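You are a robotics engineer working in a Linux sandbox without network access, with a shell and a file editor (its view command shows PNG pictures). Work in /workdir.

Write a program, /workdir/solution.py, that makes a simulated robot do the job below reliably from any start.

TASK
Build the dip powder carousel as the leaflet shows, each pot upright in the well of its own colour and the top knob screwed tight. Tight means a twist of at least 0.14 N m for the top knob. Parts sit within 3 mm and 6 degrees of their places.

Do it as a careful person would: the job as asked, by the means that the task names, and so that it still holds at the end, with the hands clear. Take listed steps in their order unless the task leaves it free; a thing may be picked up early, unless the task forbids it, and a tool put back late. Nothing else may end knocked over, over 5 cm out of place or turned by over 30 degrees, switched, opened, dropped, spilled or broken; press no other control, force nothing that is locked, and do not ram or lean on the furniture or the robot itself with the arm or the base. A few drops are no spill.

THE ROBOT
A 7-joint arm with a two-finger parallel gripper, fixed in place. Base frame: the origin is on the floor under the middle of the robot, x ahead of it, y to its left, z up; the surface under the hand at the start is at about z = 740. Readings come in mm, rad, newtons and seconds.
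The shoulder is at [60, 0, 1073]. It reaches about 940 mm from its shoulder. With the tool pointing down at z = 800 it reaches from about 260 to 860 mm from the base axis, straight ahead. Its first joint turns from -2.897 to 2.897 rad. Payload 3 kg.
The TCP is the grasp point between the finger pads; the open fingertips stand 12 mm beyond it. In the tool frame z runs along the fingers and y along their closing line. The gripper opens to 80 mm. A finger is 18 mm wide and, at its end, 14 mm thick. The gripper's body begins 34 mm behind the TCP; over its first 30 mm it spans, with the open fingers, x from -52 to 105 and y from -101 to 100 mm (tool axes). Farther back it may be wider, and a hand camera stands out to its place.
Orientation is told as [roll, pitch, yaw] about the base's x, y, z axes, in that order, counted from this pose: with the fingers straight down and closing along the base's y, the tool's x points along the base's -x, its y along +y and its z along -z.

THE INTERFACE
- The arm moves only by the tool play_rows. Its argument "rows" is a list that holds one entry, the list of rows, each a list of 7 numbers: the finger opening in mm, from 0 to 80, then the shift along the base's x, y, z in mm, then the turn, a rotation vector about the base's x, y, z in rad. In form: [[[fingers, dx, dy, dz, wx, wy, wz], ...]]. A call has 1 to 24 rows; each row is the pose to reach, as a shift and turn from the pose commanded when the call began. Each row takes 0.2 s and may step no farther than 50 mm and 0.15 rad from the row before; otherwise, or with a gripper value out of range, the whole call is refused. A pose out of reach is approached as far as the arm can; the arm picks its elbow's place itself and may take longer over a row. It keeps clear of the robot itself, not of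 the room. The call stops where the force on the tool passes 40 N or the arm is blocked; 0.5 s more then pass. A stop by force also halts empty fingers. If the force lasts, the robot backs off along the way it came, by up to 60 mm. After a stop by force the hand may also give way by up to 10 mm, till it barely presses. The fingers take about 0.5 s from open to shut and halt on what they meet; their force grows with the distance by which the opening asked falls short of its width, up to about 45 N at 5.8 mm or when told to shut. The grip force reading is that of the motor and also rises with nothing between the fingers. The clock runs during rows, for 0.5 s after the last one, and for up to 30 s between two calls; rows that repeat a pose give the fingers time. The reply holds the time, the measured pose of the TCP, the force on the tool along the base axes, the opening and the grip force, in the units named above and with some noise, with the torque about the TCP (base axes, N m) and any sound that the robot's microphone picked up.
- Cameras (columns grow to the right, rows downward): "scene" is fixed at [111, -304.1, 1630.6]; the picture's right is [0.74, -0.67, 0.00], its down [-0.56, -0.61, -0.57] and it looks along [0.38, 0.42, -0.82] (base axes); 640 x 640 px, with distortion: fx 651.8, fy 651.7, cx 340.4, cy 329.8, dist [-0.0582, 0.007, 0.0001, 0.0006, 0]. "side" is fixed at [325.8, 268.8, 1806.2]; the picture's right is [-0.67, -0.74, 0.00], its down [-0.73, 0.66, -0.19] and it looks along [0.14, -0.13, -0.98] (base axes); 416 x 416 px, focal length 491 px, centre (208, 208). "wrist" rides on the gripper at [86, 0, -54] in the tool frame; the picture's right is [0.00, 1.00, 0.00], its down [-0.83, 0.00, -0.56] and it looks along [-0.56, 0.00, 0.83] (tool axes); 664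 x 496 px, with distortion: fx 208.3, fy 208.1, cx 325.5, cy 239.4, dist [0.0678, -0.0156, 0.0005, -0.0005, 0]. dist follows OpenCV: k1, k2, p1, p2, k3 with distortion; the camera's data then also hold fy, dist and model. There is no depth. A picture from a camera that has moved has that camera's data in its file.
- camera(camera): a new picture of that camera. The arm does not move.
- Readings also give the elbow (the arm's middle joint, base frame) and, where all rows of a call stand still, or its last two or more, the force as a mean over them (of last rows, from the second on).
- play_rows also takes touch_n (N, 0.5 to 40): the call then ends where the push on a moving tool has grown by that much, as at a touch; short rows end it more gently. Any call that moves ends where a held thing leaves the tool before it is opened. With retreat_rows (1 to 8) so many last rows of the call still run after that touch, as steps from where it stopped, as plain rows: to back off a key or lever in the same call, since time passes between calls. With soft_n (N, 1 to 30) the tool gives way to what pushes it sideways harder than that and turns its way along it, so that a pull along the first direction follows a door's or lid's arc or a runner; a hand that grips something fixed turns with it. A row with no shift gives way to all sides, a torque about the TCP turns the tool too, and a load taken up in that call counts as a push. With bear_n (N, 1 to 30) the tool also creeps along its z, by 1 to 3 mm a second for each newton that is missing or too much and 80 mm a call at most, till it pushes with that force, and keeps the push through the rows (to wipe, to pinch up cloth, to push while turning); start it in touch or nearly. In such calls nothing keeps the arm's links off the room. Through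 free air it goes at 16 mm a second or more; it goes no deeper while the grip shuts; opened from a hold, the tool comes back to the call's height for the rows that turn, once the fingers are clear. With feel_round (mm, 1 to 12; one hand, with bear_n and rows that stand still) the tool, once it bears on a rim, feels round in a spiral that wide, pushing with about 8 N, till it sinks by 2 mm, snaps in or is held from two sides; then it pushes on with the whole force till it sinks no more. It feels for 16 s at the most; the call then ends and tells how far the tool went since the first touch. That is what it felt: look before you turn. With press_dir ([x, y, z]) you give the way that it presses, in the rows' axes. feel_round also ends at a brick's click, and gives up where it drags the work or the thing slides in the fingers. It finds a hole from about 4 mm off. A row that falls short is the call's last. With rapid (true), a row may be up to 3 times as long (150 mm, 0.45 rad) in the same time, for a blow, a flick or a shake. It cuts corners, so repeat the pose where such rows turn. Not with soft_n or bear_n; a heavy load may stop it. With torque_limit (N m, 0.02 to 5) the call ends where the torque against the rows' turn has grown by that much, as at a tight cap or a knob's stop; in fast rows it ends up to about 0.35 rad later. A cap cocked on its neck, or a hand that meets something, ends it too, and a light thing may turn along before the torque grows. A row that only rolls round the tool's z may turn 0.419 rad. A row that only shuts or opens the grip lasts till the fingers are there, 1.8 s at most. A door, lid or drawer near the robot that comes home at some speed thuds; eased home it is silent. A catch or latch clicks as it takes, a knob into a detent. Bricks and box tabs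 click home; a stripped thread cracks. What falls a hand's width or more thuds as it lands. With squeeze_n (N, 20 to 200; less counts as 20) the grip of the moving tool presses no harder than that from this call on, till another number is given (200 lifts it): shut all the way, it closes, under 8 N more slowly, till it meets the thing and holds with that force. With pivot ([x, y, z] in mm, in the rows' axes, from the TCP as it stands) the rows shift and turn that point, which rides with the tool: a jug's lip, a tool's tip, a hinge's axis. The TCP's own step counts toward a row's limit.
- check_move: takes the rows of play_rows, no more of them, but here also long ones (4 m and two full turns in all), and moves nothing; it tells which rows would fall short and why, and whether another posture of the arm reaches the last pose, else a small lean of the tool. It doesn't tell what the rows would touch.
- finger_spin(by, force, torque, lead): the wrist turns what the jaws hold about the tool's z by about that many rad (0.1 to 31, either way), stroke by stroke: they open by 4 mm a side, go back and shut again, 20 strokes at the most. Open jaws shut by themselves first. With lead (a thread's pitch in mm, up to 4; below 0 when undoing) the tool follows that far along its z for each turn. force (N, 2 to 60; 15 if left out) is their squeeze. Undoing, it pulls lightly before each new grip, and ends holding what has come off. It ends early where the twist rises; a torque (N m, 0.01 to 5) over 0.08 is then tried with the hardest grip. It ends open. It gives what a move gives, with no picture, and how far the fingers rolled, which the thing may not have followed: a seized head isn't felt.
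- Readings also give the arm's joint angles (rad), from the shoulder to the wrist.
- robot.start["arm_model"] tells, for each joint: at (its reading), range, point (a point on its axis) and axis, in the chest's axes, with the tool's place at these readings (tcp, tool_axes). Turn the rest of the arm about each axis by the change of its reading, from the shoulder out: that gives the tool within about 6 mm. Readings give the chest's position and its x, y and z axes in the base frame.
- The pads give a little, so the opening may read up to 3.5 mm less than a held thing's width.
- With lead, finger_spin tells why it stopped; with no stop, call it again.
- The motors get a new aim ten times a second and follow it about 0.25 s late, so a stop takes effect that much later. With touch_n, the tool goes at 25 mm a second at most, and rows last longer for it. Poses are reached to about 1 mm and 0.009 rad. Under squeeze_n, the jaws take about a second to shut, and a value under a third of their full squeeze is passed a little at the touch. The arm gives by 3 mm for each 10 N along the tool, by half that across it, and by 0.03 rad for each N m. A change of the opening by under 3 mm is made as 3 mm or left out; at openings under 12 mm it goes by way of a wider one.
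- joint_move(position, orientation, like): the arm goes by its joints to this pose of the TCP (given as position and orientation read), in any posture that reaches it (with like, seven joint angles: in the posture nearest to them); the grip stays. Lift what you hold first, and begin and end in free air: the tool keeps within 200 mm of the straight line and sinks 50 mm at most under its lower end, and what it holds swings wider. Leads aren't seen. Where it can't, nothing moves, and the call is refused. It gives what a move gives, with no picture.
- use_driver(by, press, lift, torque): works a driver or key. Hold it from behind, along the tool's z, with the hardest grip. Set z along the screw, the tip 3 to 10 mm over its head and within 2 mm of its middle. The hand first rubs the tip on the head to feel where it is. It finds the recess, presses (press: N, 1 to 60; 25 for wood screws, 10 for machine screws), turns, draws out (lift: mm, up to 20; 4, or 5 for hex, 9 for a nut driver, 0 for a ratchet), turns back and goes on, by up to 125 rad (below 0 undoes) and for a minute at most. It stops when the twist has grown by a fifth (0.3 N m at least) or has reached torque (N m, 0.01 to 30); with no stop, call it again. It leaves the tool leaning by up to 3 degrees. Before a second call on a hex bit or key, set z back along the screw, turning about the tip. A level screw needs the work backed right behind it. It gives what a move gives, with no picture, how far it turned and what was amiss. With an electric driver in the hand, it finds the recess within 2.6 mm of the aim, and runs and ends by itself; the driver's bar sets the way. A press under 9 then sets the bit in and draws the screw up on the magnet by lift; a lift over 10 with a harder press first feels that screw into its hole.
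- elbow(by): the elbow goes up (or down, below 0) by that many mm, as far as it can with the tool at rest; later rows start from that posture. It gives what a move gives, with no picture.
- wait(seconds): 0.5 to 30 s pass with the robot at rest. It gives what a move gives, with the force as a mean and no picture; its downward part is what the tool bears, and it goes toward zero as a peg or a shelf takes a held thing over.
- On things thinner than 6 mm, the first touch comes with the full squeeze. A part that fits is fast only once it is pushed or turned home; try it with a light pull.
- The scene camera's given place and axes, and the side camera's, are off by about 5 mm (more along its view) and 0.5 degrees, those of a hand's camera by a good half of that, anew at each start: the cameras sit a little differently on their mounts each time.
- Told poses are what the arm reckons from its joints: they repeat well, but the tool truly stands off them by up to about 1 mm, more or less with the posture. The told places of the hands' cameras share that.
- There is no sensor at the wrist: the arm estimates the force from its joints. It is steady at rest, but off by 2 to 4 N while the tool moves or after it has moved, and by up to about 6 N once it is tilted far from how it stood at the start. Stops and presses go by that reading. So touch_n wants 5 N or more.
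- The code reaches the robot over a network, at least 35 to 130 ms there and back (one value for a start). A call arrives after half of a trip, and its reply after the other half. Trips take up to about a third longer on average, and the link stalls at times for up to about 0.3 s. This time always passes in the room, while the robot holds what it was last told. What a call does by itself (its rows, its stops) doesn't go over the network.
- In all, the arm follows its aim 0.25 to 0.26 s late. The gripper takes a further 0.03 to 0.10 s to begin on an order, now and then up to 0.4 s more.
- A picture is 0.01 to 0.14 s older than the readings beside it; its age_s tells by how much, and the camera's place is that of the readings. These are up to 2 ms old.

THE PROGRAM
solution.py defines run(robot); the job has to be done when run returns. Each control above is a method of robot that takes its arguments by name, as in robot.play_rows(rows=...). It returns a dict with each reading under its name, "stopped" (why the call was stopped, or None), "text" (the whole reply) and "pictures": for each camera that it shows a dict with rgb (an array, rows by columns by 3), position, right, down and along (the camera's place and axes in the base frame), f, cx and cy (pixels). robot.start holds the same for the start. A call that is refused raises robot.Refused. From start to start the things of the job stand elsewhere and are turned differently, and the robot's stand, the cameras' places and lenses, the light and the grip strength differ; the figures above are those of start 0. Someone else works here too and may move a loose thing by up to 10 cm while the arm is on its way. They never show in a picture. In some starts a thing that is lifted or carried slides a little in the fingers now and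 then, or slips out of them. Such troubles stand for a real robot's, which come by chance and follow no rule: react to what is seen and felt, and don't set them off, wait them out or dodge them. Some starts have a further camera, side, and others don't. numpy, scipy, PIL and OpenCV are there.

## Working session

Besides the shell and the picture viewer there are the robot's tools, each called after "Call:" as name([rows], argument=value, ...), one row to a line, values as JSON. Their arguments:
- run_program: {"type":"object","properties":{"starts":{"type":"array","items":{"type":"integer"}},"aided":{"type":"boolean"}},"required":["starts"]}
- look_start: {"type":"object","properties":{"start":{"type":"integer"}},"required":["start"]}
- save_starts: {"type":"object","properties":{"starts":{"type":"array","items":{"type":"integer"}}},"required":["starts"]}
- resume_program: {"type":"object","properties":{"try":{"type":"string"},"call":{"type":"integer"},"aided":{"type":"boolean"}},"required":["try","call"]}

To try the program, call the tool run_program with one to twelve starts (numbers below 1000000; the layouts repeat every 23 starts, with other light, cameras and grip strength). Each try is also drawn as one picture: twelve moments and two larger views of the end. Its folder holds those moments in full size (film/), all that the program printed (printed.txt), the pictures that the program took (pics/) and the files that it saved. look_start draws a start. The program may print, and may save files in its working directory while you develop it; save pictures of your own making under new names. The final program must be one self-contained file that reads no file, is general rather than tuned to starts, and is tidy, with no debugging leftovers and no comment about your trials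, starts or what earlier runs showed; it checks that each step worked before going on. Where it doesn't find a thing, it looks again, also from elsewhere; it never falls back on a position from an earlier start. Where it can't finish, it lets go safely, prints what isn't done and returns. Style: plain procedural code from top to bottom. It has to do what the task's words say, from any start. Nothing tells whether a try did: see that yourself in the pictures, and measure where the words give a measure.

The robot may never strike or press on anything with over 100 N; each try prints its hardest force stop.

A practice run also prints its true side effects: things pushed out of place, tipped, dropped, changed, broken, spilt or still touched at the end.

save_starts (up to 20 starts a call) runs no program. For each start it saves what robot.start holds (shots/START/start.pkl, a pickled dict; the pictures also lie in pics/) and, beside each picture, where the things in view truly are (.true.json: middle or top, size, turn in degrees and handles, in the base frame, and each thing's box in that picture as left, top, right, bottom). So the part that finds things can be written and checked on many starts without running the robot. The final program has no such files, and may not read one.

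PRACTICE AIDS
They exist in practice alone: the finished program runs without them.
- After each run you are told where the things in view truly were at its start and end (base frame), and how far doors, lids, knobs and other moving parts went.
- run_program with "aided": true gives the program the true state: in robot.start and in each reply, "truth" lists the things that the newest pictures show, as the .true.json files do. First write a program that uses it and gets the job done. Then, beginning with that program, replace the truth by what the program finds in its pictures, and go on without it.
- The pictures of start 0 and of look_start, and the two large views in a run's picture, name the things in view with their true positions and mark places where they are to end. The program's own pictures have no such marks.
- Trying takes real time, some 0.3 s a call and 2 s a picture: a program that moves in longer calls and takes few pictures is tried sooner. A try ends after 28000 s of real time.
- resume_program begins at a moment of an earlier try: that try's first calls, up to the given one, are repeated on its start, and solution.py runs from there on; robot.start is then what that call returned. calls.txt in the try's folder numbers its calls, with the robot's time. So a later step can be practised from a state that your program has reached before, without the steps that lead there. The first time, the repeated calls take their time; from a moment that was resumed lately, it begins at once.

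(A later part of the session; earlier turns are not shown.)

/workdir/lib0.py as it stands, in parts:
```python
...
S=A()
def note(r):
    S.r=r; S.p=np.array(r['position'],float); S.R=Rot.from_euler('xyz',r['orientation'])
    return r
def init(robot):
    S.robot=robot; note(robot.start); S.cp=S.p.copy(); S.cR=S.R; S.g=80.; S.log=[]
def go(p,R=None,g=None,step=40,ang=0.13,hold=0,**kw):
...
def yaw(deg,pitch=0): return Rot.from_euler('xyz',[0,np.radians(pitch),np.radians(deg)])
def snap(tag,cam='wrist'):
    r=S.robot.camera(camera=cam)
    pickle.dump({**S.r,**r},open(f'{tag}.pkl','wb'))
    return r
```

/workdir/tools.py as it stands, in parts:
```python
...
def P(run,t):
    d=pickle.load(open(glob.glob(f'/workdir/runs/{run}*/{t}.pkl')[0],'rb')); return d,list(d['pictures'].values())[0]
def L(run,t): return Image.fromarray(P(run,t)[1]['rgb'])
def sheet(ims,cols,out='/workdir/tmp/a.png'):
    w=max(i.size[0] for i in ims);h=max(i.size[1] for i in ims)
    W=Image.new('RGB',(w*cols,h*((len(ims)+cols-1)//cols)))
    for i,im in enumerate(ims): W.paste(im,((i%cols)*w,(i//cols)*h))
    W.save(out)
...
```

Call:
run_program(starts=[0,1,2,4,5,6,9,11], aided=true)

```text
start 0: the program ran to its end; ended at 42 s after 29 calls; force stops 0; side effects: none; picture: runs/006_start0/film.png
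truly, at the start (base frame, mm): carousel foot middle [535.0, 54.0, 802.0], turned -79.0 degrees; red powder pot middle [464.0, 275.0, 763.0], turned -90.0 degrees; orange powder pot middle [340.0, 211.0, 763.0], turned -90.0 degrees; yellow powder pot middle [526.0, 339.0, 763.0], turned -90.0 degrees; green powder pot middle [326.0, 430.0, 757.0], turned -1.0 degrees; blue powder pot middle [532.0, 171.0, 762.0], turned -1.0 degrees; purple powder pot middle [402.0, 275.0, 763.0], turned -90.0 degrees; white turntable middle [398.0, -166.0, 756.0], turned -85.0 degrees; white powder pot middle [402.0, 211.0, 763.0], turned -90.0 degrees; pink powder pot middle [526.0, 275.0, 763.0], turned -90.0 degrees; beige powder pot middle [340.0, 275.0, 763.0], turned -90.0 degrees; brown powder pot middle [464.0, 211.0, 763.0], turned -90.0 degrees; grey powder pot middle [518.0, 408.0, 757.0], turned -92.0 degrees; black powder pot middle [426.0, 387.0, 760.0], turned 148.0 degrees; teal turntable middle [585.0, -155.0, 756.0], turned -90.0 degrees; spacer sleeve middle [648.0, 229.0, 754.0], turned 51.0 degrees
truly, at the end (base frame, mm): carousel foot middle [535.0, 54.0, 802.0], turned -79.0 degrees; red powder pot middle [464.0, 275.0, 763.0], turned -90.0 degrees; orange powder pot middle [340.0, 211.0, 763.0], turned -90.0 degrees; yellow powder pot middle [526.0, 339.0, 763.0], turned -90.0 degrees; green powder pot middle [326.0, 430.0, 757.0], turned -1.0 degrees; blue powder pot middle [532.0, 171.0, 762.0], turned -1.0 degrees; purple powder pot middle [402.0, 275.0, 763.0], turned -90.0 degrees; white turntable middle [398.0, -166.0, 756.0], turned -85.0 degrees; white powder pot middle [402.0, 211.0, 763.0], turned -90.0 degrees; pink powder pot middle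 [526.0, 275.0, 763.0], turned -90.0 degrees; beige powder pot middle [340.0, 275.0, 763.0], turned -90.0 degrees; brown powder pot middle [464.0, 211.0, 763.0], turned -90.0 degrees; grey powder pot middle [518.0, 408.0, 757.0], turned -92.0 degrees; black powder pot middle [426.0, 387.0, 760.0], turned 148.0 degrees; teal turntable middle [585.0, -155.0, 756.0], turned -90.0 degrees; spacer sleeve middle [648.0, 229.0, 754.0], turned 51.0 degrees
18 [-0.545, 0.108, 0.648, 2.466, -0.12, 0.595, -1.133]

start 1: the program ran to its end; ended at 41 s after 29 calls; force stops 0; side effects: none; picture: runs/006_start1/film.png
truly, at the start (base frame, mm): carousel foot middle [560.0, 465.0, 802.0], turned -123.0 degrees; red powder pot middle [293.0, 576.0, 763.0], turned 113.0 degrees; orange powder pot middle [268.0, 425.0, 763.0], turned -45.0 degrees; yellow powder pot middle [148.0, 627.0, 757.0], turned -146.0 degrees; green powder pot middle [177.0, 515.0, 763.0], turned -45.0 degrees; blue powder pot middle [434.0, 547.0, 763.0], turned 122.0 degrees; purple powder pot middle [267.0, 514.0, 763.0], turned -45.0 degrees; white turntable middle [531.0, 235.0, 756.0], turned -46.0 degrees; white powder pot middle [347.0, 438.0, 761.0], turned -159.0 degrees; pink powder pot middle [354.0, 602.0, 763.0], turned -45.0 degrees; beige powder pot middle [223.0, 470.0, 763.0], turned -45.0 degrees; brown powder pot middle [339.0, 529.0, 763.0], turned -81.0 degrees; grey powder pot middle [205.0, 700.0, 757.0], turned 33.0 degrees; black powder pot middle [243.0, 615.0, 763.0], turned 51.0 degrees; teal turntable middle [702.0, 322.0, 756.0], turned -45.0 degrees; spacer sleeve middle [333.0, 706.0, 760.0], turned -139.0 degrees
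truly, at the end (base frame, mm): carousel foot middle [560.0, 465.0, 802.0], turned -123.0 degrees; red powder pot middle [293.0, 576.0, 763.0], turned 113.0 degrees; orange powder pot middle [268.0, 425.0, 763.0], turned -45.0 degrees; yellow powder pot middle [148.0, 627.0, 757.0], turned -146.0 degrees; green powder pot middle [177.0, 515.0, 763.0], turned -45.0 degrees; blue powder pot middle [434.0, 547.0, 763.0], turned 122.0 degrees; purple powder pot middle [267.0, 514.0, 763.0], turned -45.0 degrees; white turntable middle [531.0, 235.0, 756.0], turned -46.0 degrees; white powder pot middle [347.0, 438.0, 761.0], turned -159.0 degrees; pink powder pot middle [354.0, 602.0, 763.0], turned -45.0 degrees; beige powder pot middle [223.0, 470.0, 763.0], turned -45.0 degrees; brown powder pot middle [339.0, 529.0, 763.0], turned -81.0 degrees; grey powder pot middle [205.0, 700.0, 757.0], turned 33.0 degrees; black powder pot middle [243.0, 615.0, 763.0], turned 51.0 degrees; teal turntable middle [702.0, 322.0, 756.0], turned -45.0 degrees; spacer sleeve middle [333.0, 706.0, 760.0], turned -139.0 degrees
40 [0.649, 0.604, 0.117, 1.656, -0.086, 0.89, -1.168]

start 2: the program ran to its end; ended at 42 s after 29 calls; force stops 0; side effects: none; picture: runs/006_start2/film.png
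truly, at the start (base frame, mm): carousel foot middle [490.0, 515.0, 802.0], turned 19.0 degrees; red powder pot middle [275.0, 593.0, 763.0], turned -45.0 degrees; orange powder pot middle [233.0, 460.0, 763.0], turned -45.0 degrees; yellow powder pot middle [59.0, 619.0, 757.0], turned -7.0 degrees; green powder pot middle [179.0, 598.0, 763.0], turned 124.0 degrees; blue powder pot middle [364.0, 592.0, 763.0], turned -45.0 degrees; purple powder pot middle [231.0, 549.0, 763.0], turned -45.0 degrees; white turntable middle [547.0, 219.0, 756.0], turned -42.0 degrees; white powder pot middle [276.0, 504.0, 763.0], turned -45.0 degrees; pink powder pot middle [319.0, 637.0, 763.0], turned -45.0 degrees; beige powder pot middle [187.0, 506.0, 763.0], turned -45.0 degrees; brown powder pot middle [320.0, 548.0, 763.0], turned -45.0 degrees; grey powder pot middle [241.0, 716.0, 761.0], turned 58.0 degrees; black powder pot middle [230.0, 639.0, 763.0], turned -45.0 degrees; teal turntable middle [670.0, 365.0, 756.0], turned -49.0 degrees; spacer sleeve middle [461.0, 696.0, 754.0], turned 146.0 degrees
truly, at the end (base frame, mm): carousel foot middle [490.0, 515.0, 802.0], turned 19.0 degrees; red powder pot middle [275.0, 593.0, 763.0], turned -45.0 degrees; orange powder pot middle [233.0, 460.0, 763.0], turned -45.0 degrees; yellow powder pot middle [59.0, 619.0, 757.0], turned -7.0 degrees; green powder pot middle [179.0, 598.0, 763.0], turned 124.0 degrees; blue powder pot middle [364.0, 592.0, 763.0], turned -45.0 degrees; purple powder pot middle [231.0, 549.0, 763.0], turned -45.0 degrees; white turntable middle [547.0, 219.0, 756.0], turned -42.0 degrees; white powder pot middle [276.0, 504.0, 763.0], turned -45.0 degrees; pink powder pot middle [319.0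, 637.0, 763.0], turned -45.0 degrees; beige powder pot middle [187.0, 506.0, 763.0], turned -45.0 degrees; brown powder pot middle [320.0, 548.0, 763.0], turned -45.0 degrees; grey powder pot middle [241.0, 716.0, 761.0], turned 58.0 degrees; black powder pot middle [230.0, 639.0, 763.0], turned -45.0 degrees; teal turntable middle [670.0, 365.0, 756.0], turned -49.0 degrees; spacer sleeve middle [461.0, 696.0, 754.0], turned 146.0 degrees
53 [0.721, 0.572, 0.176, 1.717, -0.133, 0.862, -1.141]

start 4: the program ran to its end; ended at 42 s after 29 calls; force stops 0; side effects: none; picture: runs/006_start4/film.png
truly, at the start (base frame, mm): carousel foot middle [516.0, -9.0, 802.0], turned -173.0 degrees; red powder pot middle [464.0, 225.0, 763.0], turned -90.0 degrees; orange powder pot middle [344.0, 128.0, 763.0], turned 95.0 degrees; yellow powder pot middle [586.0, 394.0, 757.0], turned 74.0 degrees; green powder pot middle [402.0, 296.0, 763.0], turned -58.0 degrees; blue powder pot middle [526.0, 161.0, 763.0], turned -90.0 degrees; purple powder pot middle [402.0, 225.0, 763.0], turned -90.0 degrees; white turntable middle [392.0, -197.0, 756.0], turned -83.0 degrees; white powder pot middle [402.0, 161.0, 763.0], turned -90.0 degrees; pink powder pot middle [526.0, 225.0, 763.0], turned -90.0 degrees; beige powder pot middle [330.0, 187.0, 763.0], turned 177.0 degrees; brown powder pot middle [464.0, 161.0, 763.0], turned -90.0 degrees; grey powder pot middle [349.0, 381.0, 757.0], turned -80.0 degrees; black powder pot middle [464.0, 289.0, 763.0], turned -90.0 degrees; teal turntable middle [585.0, -205.0, 756.0], turned -90.0 degrees; spacer sleeve middle [600.0, 239.0, 760.0], turned 79.0 degrees
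truly, at the end (base frame, mm): carousel foot middle [516.0, -9.0, 802.0], turned -173.0 degrees; red powder pot middle [464.0, 225.0, 763.0], turned -90.0 degrees; orange powder pot middle [344.0, 128.0, 763.0], turned 95.0 degrees; yellow powder pot middle [586.0, 394.0, 757.0], turned 74.0 degrees; green powder pot middle [402.0, 296.0, 763.0], turned -58.0 degrees; blue powder pot middle [526.0, 161.0, 763.0], turned -90.0 degrees; purple powder pot middle [402.0, 225.0, 763.0], turned -90.0 degrees; white turntable middle [392.0, -197.0, 756.0], turned -83.0 degrees; white powder pot middle [402.0, 161.0, 763.0], turned -90.0 degrees; pink powder pot middle [526.0, 225.0, 763.0], turned -90.0 degrees; beige powder pot middle [330.0, 187.0, 763.0], turned 177.0 degrees; brown powder pot middle [464.0, 161.0, 763.0], turned -90.0 degrees; grey powder pot middle [349.0, 381.0, 757.0], turned -80.0 degrees; black powder pot middle [464.0, 289.0, 763.0], turned -90.0 degrees; teal turntable middle [585.0, -205.0, 756.0], turned -90.0 degrees; spacer sleeve middle [600.0, 239.0, 760.0], turned 79.0 degrees
7 [-0.209, 0.031, 0.188, 2.541, -0.009, 0.572, -1.218]

start 5: the program ran to its end; ended at 44 s after 29 calls; force stops 0; side effects: none; picture: runs/006_start5/film.png
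truly, at the start (base frame, mm): carousel foot middle [383.0, 405.0, 802.0], turned -73.0 degrees; red powder pot middle [204.0, 523.0, 763.0], turned -45.0 degrees; orange powder pot middle [162.0, 390.0, 763.0], turned -45.0 degrees; yellow powder pot middle [22.0, 583.0, 757.0], turned 150.0 degrees; green powder pot middle [104.0, 541.0, 763.0], turned 104.0 degrees; blue powder pot middle [293.0, 521.0, 763.0], turned -45.0 degrees; purple powder pot middle [161.0, 479.0, 763.0], turned -45.0 degrees; white turntable middle [462.0, 165.0, 756.0], turned -36.0 degrees; white powder pot middle [206.0, 433.0, 763.0], turned -45.0 degrees; pink powder pot middle [248.0, 566.0, 763.0], turned -45.0 degrees; beige powder pot middle [117.0, 435.0, 763.0], turned -45.0 degrees; brown powder pot middle [250.0, 477.0, 763.0], turned -45.0 degrees; grey powder pot middle [193.0, 709.0, 757.0], turned 90.0 degrees; black powder pot middle [101.0, 645.0, 757.0], turned -130.0 degrees; teal turntable middle [594.0, 304.0, 756.0], turned -45.0 degrees; spacer sleeve middle [364.0, 634.0, 754.0], turned 130.0 degrees
truly, at the end (base frame, mm): carousel foot middle [383.0, 405.0, 802.0], turned -73.0 degrees; red powder pot middle [204.0, 523.0, 763.0], turned -45.0 degrees; orange powder pot middle [162.0, 390.0, 763.0], turned -45.0 degrees; yellow powder pot middle [22.0, 583.0, 757.0], turned 150.0 degrees; green powder pot middle [104.0, 541.0, 763.0], turned 104.0 degrees; blue powder pot middle [293.0, 521.0, 763.0], turned -45.0 degrees; purple powder pot middle [161.0, 479.0, 763.0], turned -45.0 degrees; white turntable middle [462.0, 165.0, 756.0], turned -36.0 degrees; white powder pot middle [206.0, 433.0, 763.0], turned -45.0 degrees; pink powder pot middle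 [248.0, 566.0, 763.0], turned -45.0 degrees; beige powder pot middle [117.0, 435.0, 763.0], turned -45.0 degrees; brown powder pot middle [250.0, 477.0, 763.0], turned -45.0 degrees; grey powder pot middle [193.0, 709.0, 757.0], turned 90.0 degrees; black powder pot middle [101.0, 645.0, 757.0], turned -130.0 degrees; teal turntable middle [594.0, 304.0, 756.0], turned -45.0 degrees; spacer sleeve middle [364.0, 634.0, 754.0], turned 130.0 degrees
59 [1.487, 0.215, -0.581, 2.332, 0.199, 0.639, -1.365]

start 6: the program ran to its end; ended at 43 s after 29 calls; force stops 0; side effects: none; picture: runs/006_start6/film.png
truly, at the start (base frame, mm): carousel foot middle [380.0, 522.0, 802.0], turned -60.0 degrees; red powder pot middle [204.0, 664.0, 763.0], turned -45.0 degrees; orange powder pot middle [193.0, 494.0, 760.0], turned -21.0 degrees; yellow powder pot middle [16.0, 713.0, 757.0], turned -120.0 degrees; green powder pot middle [176.0, 839.0, 757.0], turned -149.0 degrees; blue powder pot middle [293.0, 663.0, 763.0], turned -45.0 degrees; purple powder pot middle [161.0, 620.0, 763.0], turned -45.0 degrees; white turntable middle [439.0, 319.0, 756.0], turned -45.0 degrees; white powder pot middle [206.0, 575.0, 763.0], turned -45.0 degrees; pink powder pot middle [248.0, 708.0, 763.0], turned -45.0 degrees; beige powder pot middle [117.0, 576.0, 763.0], turned -45.0 degrees; brown powder pot middle [250.0, 619.0, 763.0], turned -45.0 degrees; grey powder pot middle [115.0, 665.0, 763.0], turned -45.0 degrees; black powder pot middle [145.0, 755.0, 761.0], turned 4.0 degrees; teal turntable middle [596.0, 428.0, 756.0], turned -51.0 degrees; spacer sleeve middle [226.0, 756.0, 760.0], turned -135.0 degrees
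truly, at the end (base frame, mm): carousel foot middle [454.0, 535.0, 802.0], turned -59.0 degrees; red powder pot middle [204.0, 664.0, 763.0], turned -45.0 degrees; orange powder pot middle [193.0, 494.0, 760.0], turned -21.0 degrees; yellow powder pot middle [16.0, 713.0, 757.0], turned -120.0 degrees; green powder pot middle [176.0, 839.0, 757.0], turned -149.0 degrees; blue powder pot middle [293.0, 663.0, 763.0], turned -45.0 degrees; purple powder pot middle [161.0, 620.0, 763.0], turned -45.0 degrees; white turntable middle [439.0, 319.0, 756.0], turned -45.0 degrees; white powder pot middle [206.0, 575.0, 763.0], turned -45.0 degrees; pink powder pot middle [248.0, 708.0, 763.0], turned -45.0 degrees; beige powder pot middle [117.0, 576.0, 763.0], turned -45.0 degrees; brown powder pot middle [250.0, 619.0, 763.0], turned -45.0 degrees; grey powder pot middle [115.0, 665.0, 763.0], turned -45.0 degrees; black powder pot middle [145.0, 755.0, 761.0], turned 4.0 degrees; teal turntable middle [596.0, 428.0, 756.0], turned -51.0 degrees; spacer sleeve middle [226.0, 756.0, 760.0], turned -135.0 degrees
64 [1.145, 0.412, -0.131, 1.979, 0.072, 0.754, -1.267]

start 9: the program ran to its end; ended at 44 s after 29 calls; force stops 0; side effects: none; picture: runs/006_start9/film.png
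truly, at the start (base frame, mm): carousel foot middle [460.0, 517.0, 802.0], turned -142.0 degrees; red powder pot middle [240.0, 629.0, 763.0], turned -45.0 degrees; orange powder pot middle [227.0, 463.0, 761.0], turned 41.0 degrees; yellow powder pot middle [165.0, 641.0, 763.0], turned 137.0 degrees; green powder pot middle [202.0, 838.0, 757.0], turned 79.0 degrees; blue powder pot middle [329.0, 627.0, 763.0], turned -45.0 degrees; purple powder pot middle [196.0, 585.0, 763.0], turned -45.0 degrees; white turntable middle [507.0, 251.0, 756.0], turned -59.0 degrees; white powder pot middle [241.0, 540.0, 763.0], turned -45.0 degrees; pink powder pot middle [284.0, 672.0, 763.0], turned -45.0 degrees; beige powder pot middle [161.0, 536.0, 763.0], turned 153.0 degrees; brown powder pot middle [285.0, 583.0, 763.0], turned -45.0 degrees; grey powder pot middle [64.0, 687.0, 757.0], turned 157.0 degrees; black powder pot middle [131.0, 726.0, 757.0], turned -70.0 degrees; teal turntable middle [629.0, 410.0, 756.0], turned -45.0 degrees; spacer sleeve middle [248.0, 738.0, 760.0], turned 37.0 degrees
truly, at the end (base frame, mm): carousel foot middle [460.0, 517.0, 802.0], turned -142.0 degrees; red powder pot middle [240.0, 629.0, 763.0], turned -45.0 degrees; orange powder pot middle [227.0, 463.0, 761.0], turned 41.0 degrees; yellow powder pot middle [165.0, 641.0, 763.0], turned 137.0 degrees; green powder pot middle [202.0, 838.0, 757.0], turned 79.0 degrees; blue powder pot middle [329.0, 627.0, 763.0], turned -45.0 degrees; purple powder pot middle [196.0, 585.0, 763.0], turned -45.0 degrees; white turntable middle [507.0, 251.0, 756.0], turned -59.0 degrees; white powder pot middle [241.0, 540.0, 763.0], turned -45.0 degrees; pink powder pot middle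 [284.0, 672.0, 763.0], turned -45.0 degrees; beige powder pot middle [161.0, 536.0, 763.0], turned 153.0 degrees; brown powder pot middle [285.0, 583.0, 763.0], turned -45.0 degrees; grey powder pot middle [64.0, 687.0, 757.0], turned 157.0 degrees; black powder pot middle [131.0, 726.0, 757.0], turned -70.0 degrees; teal turntable middle [629.0, 410.0, 756.0], turned -45.0 degrees; spacer sleeve middle [248.0, 738.0, 760.0], turned 37.0 degrees
56 [0.613, 0.543, 0.332, 1.792, -0.225, 0.848, -1.082]

start 11: the program ran to its end; ended at 43 s after 29 calls; force stops 0; side effects: none; picture: runs/006_start11/film.png
truly, at the start (base frame, mm): carousel foot middle [387.0, 490.0, 802.0], turned 51.0 degrees; red powder pot middle [169.0, 558.0, 763.0], turned -45.0 degrees; orange powder pot middle [139.0, 415.0, 763.0], turned 103.0 degrees; yellow powder pot middle [24.0, 620.0, 757.0], turned 149.0 degrees; green powder pot middle [36.0, 515.0, 763.0], turned -45.0 degrees; blue powder pot middle [258.0, 556.0, 763.0], turned -45.0 degrees; purple powder pot middle [125.0, 514.0, 763.0], turned -45.0 degrees; white turntable middle [421.0, 192.0, 756.0], turned -148.0 degrees; white powder pot middle [170.0, 469.0, 763.0], turned -45.0 degrees; pink powder pot middle [213.0, 602.0, 763.0], turned -45.0 degrees; beige powder pot middle [81.0, 470.0, 763.0], turned -45.0 degrees; brown powder pot middle [214.0, 513.0, 763.0], turned -45.0 degrees; grey powder pot middle [80.0, 559.0, 763.0], turned -45.0 degrees; black powder pot middle [120.0, 636.0, 763.0], turned 9.0 degrees; teal turntable middle [551.0, 343.0, 756.0], turned -43.0 degrees; spacer sleeve middle [339.0, 654.0, 754.0], turned 43.0 degrees
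truly, at the end (base frame, mm): carousel foot middle [387.0, 490.0, 802.0], turned 51.0 degrees; red powder pot middle [169.0, 558.0, 763.0], turned -45.0 degrees; orange powder pot middle [139.0, 415.0, 763.0], turned 103.0 degrees; yellow powder pot middle [24.0, 620.0, 757.0], turned 149.0 degrees; green powder pot middle [36.0, 515.0, 763.0], turned -45.0 degrees; blue powder pot middle [258.0, 556.0, 763.0], turned -45.0 degrees; purple powder pot middle [125.0, 514.0, 763.0], turned -45.0 degrees; white turntable middle [421.0, 192.0, 756.0], turned -148.0 degrees; white powder pot middle [170.0, 469.0, 763.0], turned -45.0 degrees; pink powder pot middle [213.0, 602.0, 763.0], turned -45.0 degrees; beige powder pot middle [81.0, 470.0, 763.0], turned -45.0 degrees; brown powder pot middle [214.0, 513.0, 763.0], turned -45.0 degrees; grey powder pot middle [80.0, 559.0, 763.0], turned -45.0 degrees; black powder pot middle [120.0, 636.0, 763.0], turned 9.0 degrees; teal turntable middle [551.0, 343.0, 756.0], turned -43.0 degrees; spacer sleeve middle [339.0, 654.0, 754.0], turned 43.0 degrees
61 [1.363, 0.377, -0.391, 2.068, 0.206, 0.731, -1.36]
```

```bash
cd /workdir; python3 -c "
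from tools import *
sheet([L('006_start%d'%s,t) for s,t in [(6,'sv0'),(6,'sv1'),(6,'sv2'),(11,'sv1'),(2,'sv1'),(5,'sv1')]],2)
"
```

```text
(no output)
```

View /workdir/tmp/a.png

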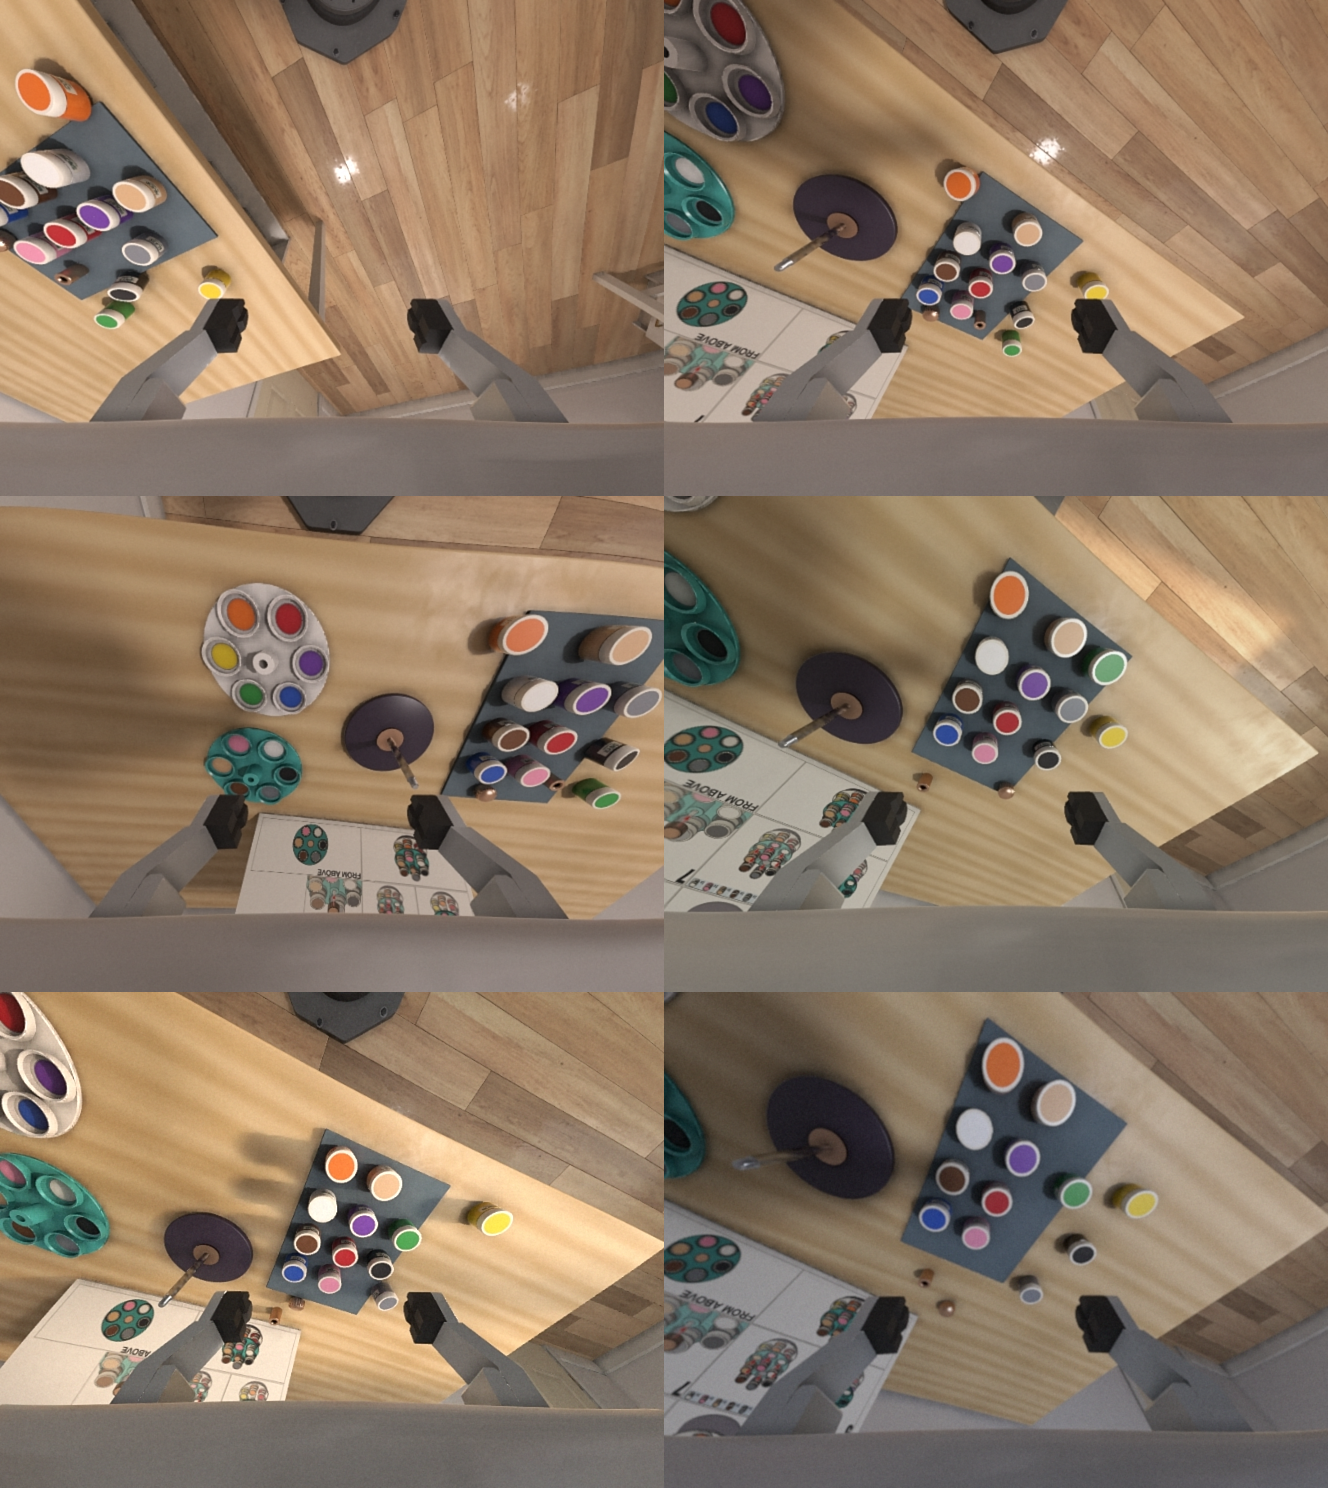

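```bash
cd /workdir; cat > vis0.py <<'E'
import numpy as np, cv2, pickle, glob
from scipy.spatial.transform import Rotation as Rot
from scipy.optimize import least_squares
from scipy.ndimage import gaussian_filter1d
R0=np.diag([-1.,1.,-1.]); UP=np.array([0,0,1.])
class V: pass
def load(run,t):
    d=pickle.load(open(glob.glob(f'/workdir/runs/{run}/{t}.pkl')[0],'rb')); p=list(d['pictures'].values())[0]
    v=V(); v.d=d; v.rgb=p['rgb'].astype(np.float32); v.pos0=np.array(p['position'],float)
    u,_,w=np.linalg.svd(np.array([p['right'],p['down'],p['along']],float)); v.R0=u@w
    v.f=np.array([p['f'],p.get('fy',p['f'])]); v.c=np.array([p['cx'],p['cy']]); v.dist=np.array(p.get('dist',[0]*5),float)
    v.tcp=np.array(d['position']); v.M=Rot.from_euler('xyz',d['orientation']).as_matrix()@R0; v.w=d['gripper_width']
    setcal(v,np.zeros(6)); return v
def truth(run):
    d=pickle.load(open(glob.glob(f'/workdir/runs/{run}/sv0.pkl')[0],'rb'))
    import json; s=int(run.split('start')[1])%23; T={}
    for f in glob.glob(f'/workdir/shots/{s}/pics/*.true.json'):
        for t in json.load(open(f))['things']: T[t['name']]=t
    return T
def setcal(v,k):
    v.pos=v.pos0+k[:3]@v.R0; v.R=Rot.from_rotvec(k[3:6]/200).as_matrix()@v.R0
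    v.k=k
def proj(v,X):
    c=(np.asarray(X,float)-v.pos)@v.R.T; z=np.maximum(c[...,2],1); x=c[...,0]/z; y=c[...,1]/z; r2=np.minimum(x*x+y*y,4.5)
    k1,k2,p1,p2,k3=v.dist
    if len(v.k)>6: k1=k1+v.k[9]/1000
    g=1+k1*r2+k2*r2*r2+k3*r2**3
    uv=np.stack([x*g+2*p1*x*y+p2*(r2+2*x*x),y*g+p1*(r2+2*y*y)+2*p2*x*y],-1)
    if len(v.k)>6: return uv*(v.f+v.k[6])+v.c+v.k[7:9]
    return uv*v.f+v.c
def samp(v,uv):
    sh=uv.shape[:-1]; m=uv.reshape(-1,sh[-1],2).astype(np.float32)
    return cv2.remap(v.rgb,m,None,cv2.INTER_CUBIC,borderMode=cv2.BORDER_REPLICATE).reshape(*sh,3)
def clear(v,X):
    uv=proj(v,X); ok=(uv[...,0]>4)&(uv[...,0]<659)&(uv[...,1]>4)&(uv[...,1]<400)
    t=(X-v.tcp)@v.M; c=(v.pos-v.tcp)@v.M
    s=(10-c[0])/np.minimum(t[...,0]-c[0],-1e-6); h=c+(t-c)*s[...,None]
    return ok&~((h[...,2]<16)&(np.abs(h[...,1])>v.w/2-8)&(s<1))
def circ(c,r,n=48,axis=UP):
    a=np.arange(n)*2*np.pi/n; e1=np.cross([0,1.,0],axis); e1/=np.linalg.norm(e1); e2=np.cross(axis,e1)
    o=np.cos(a)[:,None]*e1+np.sin(a)[:,None]*e2
    return c+r*o,np.cross(axis,o)
def edges(v,X,T,reach):
    uv=proj(v,X); t=proj(v,X+.1*T)-uv; t/=np.linalg.norm(t,axis=1)[:,None]+1e-12; n=np.c_[t[:,1],-t[:,0]]
    s=np.arange(-reach-1,reach+1.01,.25)
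    P=sum(samp(v,uv[:,None]+n[:,None]*s[None,:,None]+t[:,None]*k) for k in (-1,0,1))/3
    g=np.linalg.norm(gaussian_filter1d(P,2,axis=1,order=1),axis=2)*4
    i=4+np.argmax((g*np.exp(-.5*(s/reach/1.2)**2))[:,4:-4],1); k=np.arange(len(X))
    for _ in range(3): i=np.clip(i+(g[k,i+1]>g[k,i])-(g[k,i-1]>g[k,i]).astype(int),2,len(s)-3)
    a,b,c=g[k,i-1],g[k,i],g[k,i+1]; off=s[i]+.25*np.clip((a-c)/(2*(a-2*b+c)-1e-9),-1,1)
    return uv+n*off[:,None],n,b*(b>=a)*(b>=c)
def fit(views,model,x0,reaches,sig=None,thr=5):
    x=np.array(x0,float); sig=np.full(len(x),1e3) if sig is None else np.array(sig,float)
    for reach in reaches:
        M=[]
        for v in views:
            X,T,ok=model(x,v); q,n,g=edges(v,X,T,reach); ok=ok&clear(v,X)&(g>thr); M.append((q[ok],n[ok],ok))
        def res(x):
            return np.concatenate([((proj(v,model(x,v)[0][ok])-q)*n).sum(1) for v,(q,n,ok) in zip(views,M)]+[(x-x0)/sig*.3])
        r=least_squares(res,x,loss='cauchy',f_scale=max(.3,reach/6),max_nfev=12); x=r.x
    return x,r.fun[:-len(x)],[m[2].sum() for m in M]
def ortho(v,c,z,size,res):
    a=(np.arange(int(size/res))+.5)*res-size/2
    X=np.stack([c[0]-a[:,None]+0*a,c[1]-a[None,:]+0*a[:,None],np.full((len(a),len(a)),z)],-1)
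    return samp(v,proj(v,X)).clip(0,255).astype(np.uint8)
E
cat > t1.py <<'E'
from vis0 import *
np.set_printoptions(precision=2,suppress=True,linewidth=200)
K={}
for s in [0,1,2,4,5,6,9,11]:
    run=f'006_start{s}'; T=truth(run); w=T['white turntable']; vs=[load(run,f'cal{i}') for i in range(7)]
    def model(x,v):
        setcal(v,x[6:]); Xs=[];Ts=[];oks=[]
        for k in range(6):
            a=x[3]/56+k*np.pi/3; c=x[:3]+x[4]*np.array([np.cos(a),np.sin(a),0]); X,Tn=circ(c,x[5],32)
            d=v.pos-X; h=X+d*(11/d[:,2:]); oks.append(np.linalg.norm((h-c)[:,:2],axis=1)<20); Xs.append(X);Ts.append(Tn)
        return np.concatenate(Xs),np.concatenate(Ts),np.concatenate(oks)
    x0=np.r_[w['centre'][:2],745,np.radians(w['yaw'])*56,56,16,np.zeros(6)]
    x,r,n=fit(vs,model,x0,[7,5,3,2,1.5],np.r_[np.full(4,10),.3,.3,np.full(6,4)])
    K[s]=x[6:]
    print(s,x[:2]-w['centre'][:2],x[2:6]-[0,x0[3],0,0],x[6:],'med',np.median(abs(r)).round(3),(abs(r)<.5).mean().round(2),n)
    x2,r,n=fit(vs,model,np.r_[x,np.zeros(4)],[1.5,1.5])
    print('    ',x2[:2]-w['centre'][:2],x2[2:6]-[0,x0[3],0,0],x2[6:],'med',np.median(abs(r)).round(3),(abs(r)<.5).mean().round(2))
pickle.dump(K,open('tmp/K.pkl','wb'))
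E
time python3 t1.py
```

```text
0 [-0.37  1.1 ] [746.58   0.44  54.33  18.76] [-2.9   7.43  7.35 -7.76 -2.13 -1.67] med 0.744 0.35 [np.int64(142), np.int64(127), np.int64(107), np.int64(137), np.int64(141), np.int64(130), np.int64(104)]
     [-0.27  1.21] [747.     0.58  54.24  18.76] [ -2.88   8.2    6.4  -10.18  -4.75  -1.48   0.64   3.07  -2.01  24.75] med 0.749 0.36
1 [-3.2   1.51] [746.2    0.73  57.82  18.59] [ 0.33  0.43 -3.42  0.41 -0.52  3.46] med 0.761 0.36 [np.int64(141), np.int64(130), np.int64(99), np.int64(143), np.int64(142), np.int64(125), np.int64(104)]
     [-3.    1.62] [746.54   1.37  58.31  18.79] [-0.36 -0.57 -3.2   0.65 -1.77  5.61 -1.48  0.17 -1.61 -9.88] med 0.703 0.38
2 [0.4 0.7] [748.91   0.18  57.18  19.59] [ 0.05  4.44 -6.28 -0.02  1.68 -0.44] med 0.731 0.37 [np.int64(127), np.int64(118), np.int64(94), np.int64(123), np.int64(129), np.int64(113), np.int64(91)]
     [0.34 0.57] [749.07   0.9   57.13  19.59] [-0.83  4.22 -4.93  0.78  1.3   1.45 -2.11 -0.96  0.69  9.17] med 0.682 0.41
4 [-0.86  1.68] [743.88  -3.06  57.27  18.77] [ 3.25  4.9   3.27 -4.7   6.78 -9.61] med 0.717 0.39 [np.int64(144), np.int64(128), np.int64(98), np.int64(134), np.int64(140), np.int64(125), np.int64(100)]
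     [-0.79  1.58] [743.41  -3.1   57.06  18.72] [ 3.25  5.02  3.18 -4.6   8.5  -9.6   0.9  -1.95  0.8   7.12] med 0.689 0.4
5 [-1.36 -0.13] [742.93   0.09  58.8   21.07] [-4.28  6.65 -4.45 -7.33 -3.61 -1.62] med 0.887 0.34 [np.int64(95), np.int64(93), np.int64(84), np.int64(99), np.int64(89), np.int64(92), np.int64(76)]
     [-1.19 -0.03] [742.53  -0.69  58.44  20.97] [-2.77  6.54 -6.05 -3.19 -1.79 -2.83  3.42  0.24  4.79 -9.15] med 0.778 0.36
6 [-2.55  1.99] [744.99   0.49  58.36  19.11] [ 1.3   3.45 -3.37 -1.63  1.46  0.68] med 0.744 0.39 [np.int64(133), np.int64(121), np.int64(96), np.int64(128), np.int64(134), np.int64(121), np.int64(103)]
     [-2.39  2.03] [745.52   0.52  58.68  19.28] [  0.66   3.17  -3.19  -1.06   0.41   0.54  -1.33   0.66  -0.46 -14.33] med 0.713 0.39
9 [0.35 0.97] [746.71  -0.01  57.11  16.44] [-2.44 -0.52  1.23  0.83 -0.59  0.19] med 0.229 0.8 [np.int64(170), np.int64(155), np.int64(115), np.int64(180), np.int64(170), np.int64(153), np.int64(131)]
     [0.4  0.94] [746.78  -0.01  57.2   16.45] [-2.55 -0.66  1.63  0.73 -0.28  0.25 -0.68 -0.46 -0.39 -3.47] med 0.227 0.81
11 [-0.82  0.14] [729.92   0.69  63.77  23.26] [-0.93 -1.61 -9.08 -2.06 -2.74  1.08] med 0.49 0.5 [np.int64(48), np.int64(56), np.int64(73), np.int64(61), np.int64(49), np.int64(66), np.int64(67)]
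     [-0.87  0.08] [730.27   0.58  63.74  23.65] [ -0.69  -1.47  -6.04  -0.35   1.04   1.07  -1.82  -4.08   1.47 -63.02] med 0.39 0.57
real	0m38.594s
user	1m8.359s
sys	0m0.112s
```

```bash
cd /workdir; python3 -c "
from vis0 import *
from PIL import Image
import tools
K=pickle.load(open('tmp/K.pkl','rb'))
ims=[]
T=truth('006_start9')
for t,n,z in [('cal3','white turntable',746.7),('cal0','white turntable',755),('cal6','white turntable',772),('foot0','carousel foot',752),('foot1','carousel foot',864),('sv2','teal turntable',747)]:
    v=load('006_start9',t); setcal(v,K[9]); ims.append(Image.fromarray(ortho(v,T[n]['centre'],z,180,1/3)))
tools.sheet(ims,3)
"
```

```text
(no output)
```

View /workdir/tmp/a.png

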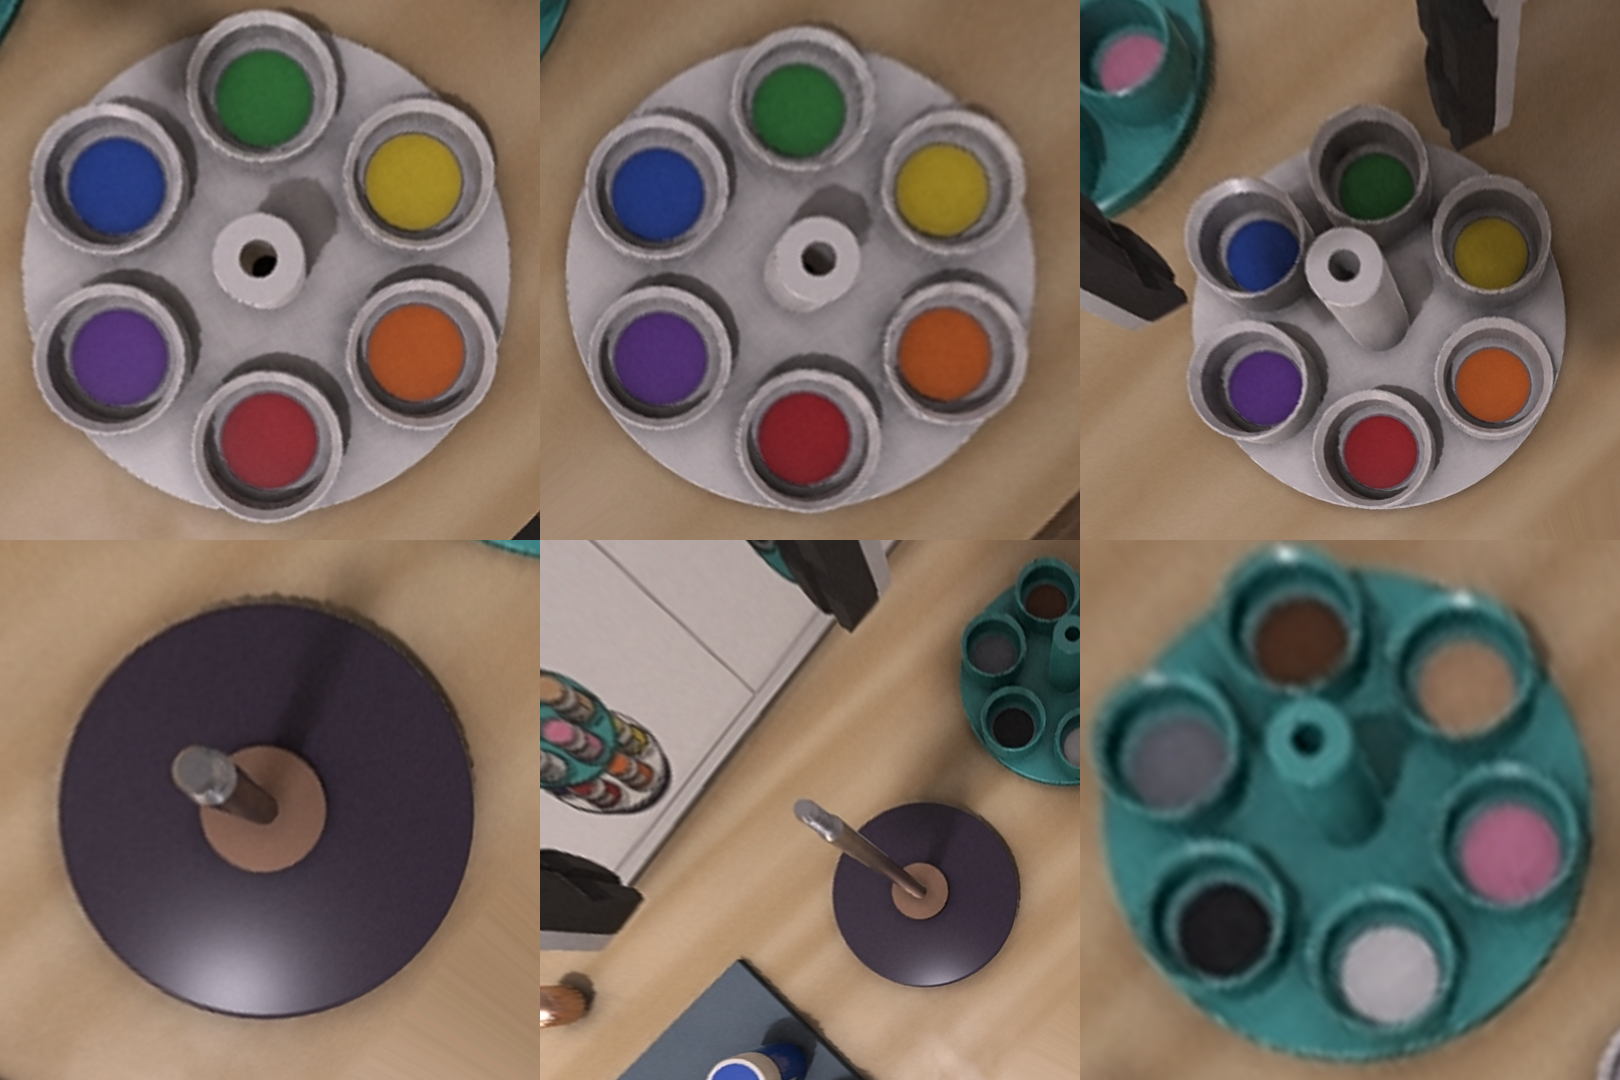

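```bash
cd /workdir; cat lib0.py > solution.py; cat >> solution.py <<'E'
def az(p): return np.degrees(np.arctan2(p[1],p[0]-60))
def T():
    r=S.robot.camera(camera='side'); S.T.update({t['name']:t for t in r['truth']}); return S.T
def c(n): return np.array(S.T[n]['centre'],float)
def show(tag):
    r=S.r; print(tag,r['clock'],r['position'],r['contact_force'],r['wrist_torque'],r['gripper_width'],r['grip_force'],r['stopped'],[l for l in r['text'].split('\n') if l.split(':')[0] not in r])
def fine(p,R=None):
    go(p,R,hold=1); e=np.array(p)-S.p; go(S.cp+e,hold=1)
def dirv(a): return np.array([np.cos(np.radians(a)),np.sin(np.radians(a)),0])
def run(robot):
    init(robot); S.T={t['name']:t for t in robot.start['truth']}
    w=c('white turntable'); a=az(w)
    go([*w[:2],900],yaw(a),g=40); go([*w[:2],800]); fine([*w[:2],770]); go(S.cp,g=0,hold=2); show('grip'); go(S.cp+[0,0,140]); show('lift'); snap('hold')
    f=c('carousel foot'); go([*f[:2],910],yaw(az(f))); T(); f=c('carousel foot'); fine([*f[:2],900]); snap('over'); show('over')
    go(S.cp-[0,0,85],touch_n=8,step=10); show('down'); go(S.cp+[0,0,2]); go(S.cp,g=32,hold=3); show('rel'); go(S.cp+[0,0,70],g=50); snap('on'); T(); print(S.T['white turntable'],S.T['carousel foot'])
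    for k,n in enumerate(['orange','red','purple','blue','green','yellow']):
        p=c(n+' powder pot'); go([*p[:2],900],yaw(45,-12),g=52); T(); p=c(n+' powder pot'); go([*p[:2],810]); fine(p+[0,0,11]); go(S.cp,g=0,hold=2); show('grip '+n); go([*S.cp[:2],830]); 
        f=c('carousel foot'); b=S.T['white turntable']['yaw']+90+240-60*k
        q=f+57*dirv(b); go([*(q+dirv(b)*50)[:2],835],yaw(b+180,-12)); fine([*q[:2],825]); snap(f'pot{k}')
        go(S.cp-[0,0,50],touch_n=6,step=10); show('down'); snap(f'potin{k}'); go(S.cp+[0,0,1.5]); z=S.cp[2]
        if k<5:
            for j in range(1,7): go([*(f+57*dirv(b+10*j))[:2],z],yaw(b+10*j+180,-12))
            show('swing')
        go(S.cp,g=47,hold=2); go(S.cp+[0,0,40]); go(S.cp+dirv(b+60*(k<5))*30+[0,0,70]); T(); print(S.T['white turntable'],S.T['carousel foot']['centre'],S.T[n+' powder pot'])
    snap('done')
E
```

```text
(no output)
```

Call:
run_program(starts=[4], aided=true)

```text
start 4: the program ran to its end; ended at 174 s after 157 calls; force stops 1, the hardest at 44 N; side effects: spin ruby broken; spin coral broken; spin lemon broken; spin fern broken; spin cobalt broken; spin violet broken; picture: runs/007_start4/film.png
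truly, at the start (base frame, mm): carousel foot middle [516.0, -9.0, 802.0], turned -173.0 degrees; red powder pot middle [464.0, 225.0, 763.0], turned -90.0 degrees; orange powder pot middle [344.0, 128.0, 763.0], turned 95.0 degrees; yellow powder pot middle [586.0, 394.0, 757.0], turned 74.0 degrees; green powder pot middle [402.0, 296.0, 763.0], turned -58.0 degrees; blue powder pot middle [526.0, 161.0, 763.0], turned -90.0 degrees; purple powder pot middle [402.0, 225.0, 763.0], turned -90.0 degrees; white turntable middle [392.0, -197.0, 756.0], turned -83.0 degrees; white powder pot middle [402.0, 161.0, 763.0], turned -90.0 degrees; pink powder pot middle [526.0, 225.0, 763.0], turned -90.0 degrees; beige powder pot middle [330.0, 187.0, 763.0], turned 177.0 degrees; brown powder pot middle [464.0, 161.0, 763.0], turned -90.0 degrees; grey powder pot middle [349.0, 381.0, 757.0], turned -80.0 degrees; black powder pot middle [464.0, 289.0, 763.0], turned -90.0 degrees; teal turntable middle [585.0, -205.0, 756.0], turned -90.0 degrees; spacer sleeve middle [600.0, 239.0, 760.0], turned 79.0 degrees
truly, at the end (base frame, mm): carousel foot middle [516.0, -9.0, 802.0], turned -173.0 degrees; red powder pot middle [523.0, -72.0, 791.0], turned -32.0 degrees; orange powder pot middle [531.0, -35.0, 791.0], turned -119.0 degrees; yellow powder pot middle [570.0, -25.0, 791.0], turned -4.0 degrees; green powder pot middle [533.0, 46.0, 782.0], turned 128.0 degrees; blue powder pot middle [462.0, 10.0, 791.0], turned -154.0 degrees; purple powder pot middle [473.0, -46.0, 791.0], turned -94.0 degrees; white turntable middle [515.0, -9.0, 776.0], turned -50.0 degrees; white powder pot middle [402.0, 161.0, 763.0], turned -90.0 degrees; pink powder pot middle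 [526.0, 225.0, 763.0], turned -90.0 degrees; beige powder pot middle [330.0, 187.0, 763.0], turned 177.0 degrees; brown powder pot middle [464.0, 161.0, 763.0], turned -90.0 degrees; grey powder pot middle [349.0, 381.0, 757.0], turned -80.0 degrees; black powder pot middle [464.0, 289.0, 763.0], turned -90.0 degrees; teal turntable middle [585.0, -205.0, 756.0], turned -90.0 degrees; spacer sleeve middle [600.0, 239.0, 760.0], turned 79.0 degrees
4946 804.        ] [536.4  43.7 804.3] clock: 149.8
position: [536.4, 43.7, 804.3]
orientation: [0.113, -0.257, -2.206]
contact_force: [0.7, 2.1, -0.3]
wrist_torque: [-0.33, 0.07, -0.12]
gripper_width: 31.7
grip_force: 29.2
joint angles: [-2.691, -0.377, 2.841, 2.381, -0.304, 0.525, -3.653]
elbow: [240.9, 61.0, 1338.0]
out of reach, approached as far as the arm can: row 1 (row 1: joint 3, 7 at its end (1 is at the shoulder); short by 1.0 mm and 0.07 rad)
joints allow a turn about the tool's z of: [6.283, 0.0]
chest position: [0.0, 0.1, 1073.1]
chest axes: [[1.0, 0.0, 0.0], [0.0, 1.0, 0.0], [0.0, 0.0, 1.0]]
stops so far: 1, the hardest at 44 N
swing 149.8 [536.4, 43.7, 804.3] [0.7, 2.1, -0.3] [-0.33, 0.07, -0.12] 31.7 29.2 None []
{'name': 'white turntable', 'centre': [516.0, -9.0, 776.0], 'size': [164.0, 164.0, 32.0], 'yaw': -50.0, 'tilt': 0, 'foot_top_z': [760.0, 792.0]} [516.0, -9.0, 802.0] {'name': 'green powder pot', 'centre': [533.0, 46.0, 782.0], 'size': [40.0, 40.0, 34.0], 'yaw': 128.0, 'tilt': 0, 'foot_top_z': [765.0, 799.0]}
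SHORT [586. 394. 900.] [531.5  74.  914.6] clock: 154.6
position: [531.5, 74.0, 914.6]
orientation: [0.113, -0.256, -2.19]
contact_force: [-0.2, 2.0, -0.8]
wrist_torque: [-0.45, -0.1, -0.09]
gripper_width: 51.8
grip_force: 0.1
joint angles: [-2.606, -0.103, 2.827, 2.379, -0.312, 0.806, -3.653]
elbow: [167.9, 34.0, 1379.2]
out of reach, approached as far as the arm can: row 1 (row 1: joint 3, 7 at its end (1 is at the shoulder); short by 12.0 mm and 0.122 rad)
joints allow a turn about the tool's z of: [5.76, 0.0]
chest position: [0.0, 0.1, 1073.1]
chest axes: [[1.0, 0.0, 0.0], [0.0, 1.0, 0.0], [0.0, 0.0, 1.0]]
stops so far: 1, the hardest at 44 N
grip yellow 160.7 [586.3, 394.2, 768.6] [1.1, 0.5, -1.0] [-0.47, -0.02, -0.26] 31.7 32.9 None []
STOP stopped in row 3: the force on the tool changed by as much as was asked; the commanded pose now lies on the row's line, as far along as the tool got
down 170.2 [569.6, -27.6, 803.1] [-2.0, 0.8, 2.2] [-0.32, -0.19, 0.06] 30.4 28.5 stopped in row 3: the force on the tool changed by as much as was asked; the commanded pose now lies on the row's line, as far along as the tool got []
{'name': 'white turntable', 'centre': [515.0, -9.0, 776.0], 'size': [164.0, 164.0, 32.0], 'yaw': -50.0, 'tilt': 0, 'foot_top_z': [760.0, 792.0]} [516.0, -9.0, 802.0] {'name': 'yellow powder pot', 'centre': [570.0, -25.0, 791.0], 'size': [40.0, 40.0, 34.0], 'yaw': -4.0, 'tilt': 1, 'foot_top_z': [774.0, 808.0]}
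```

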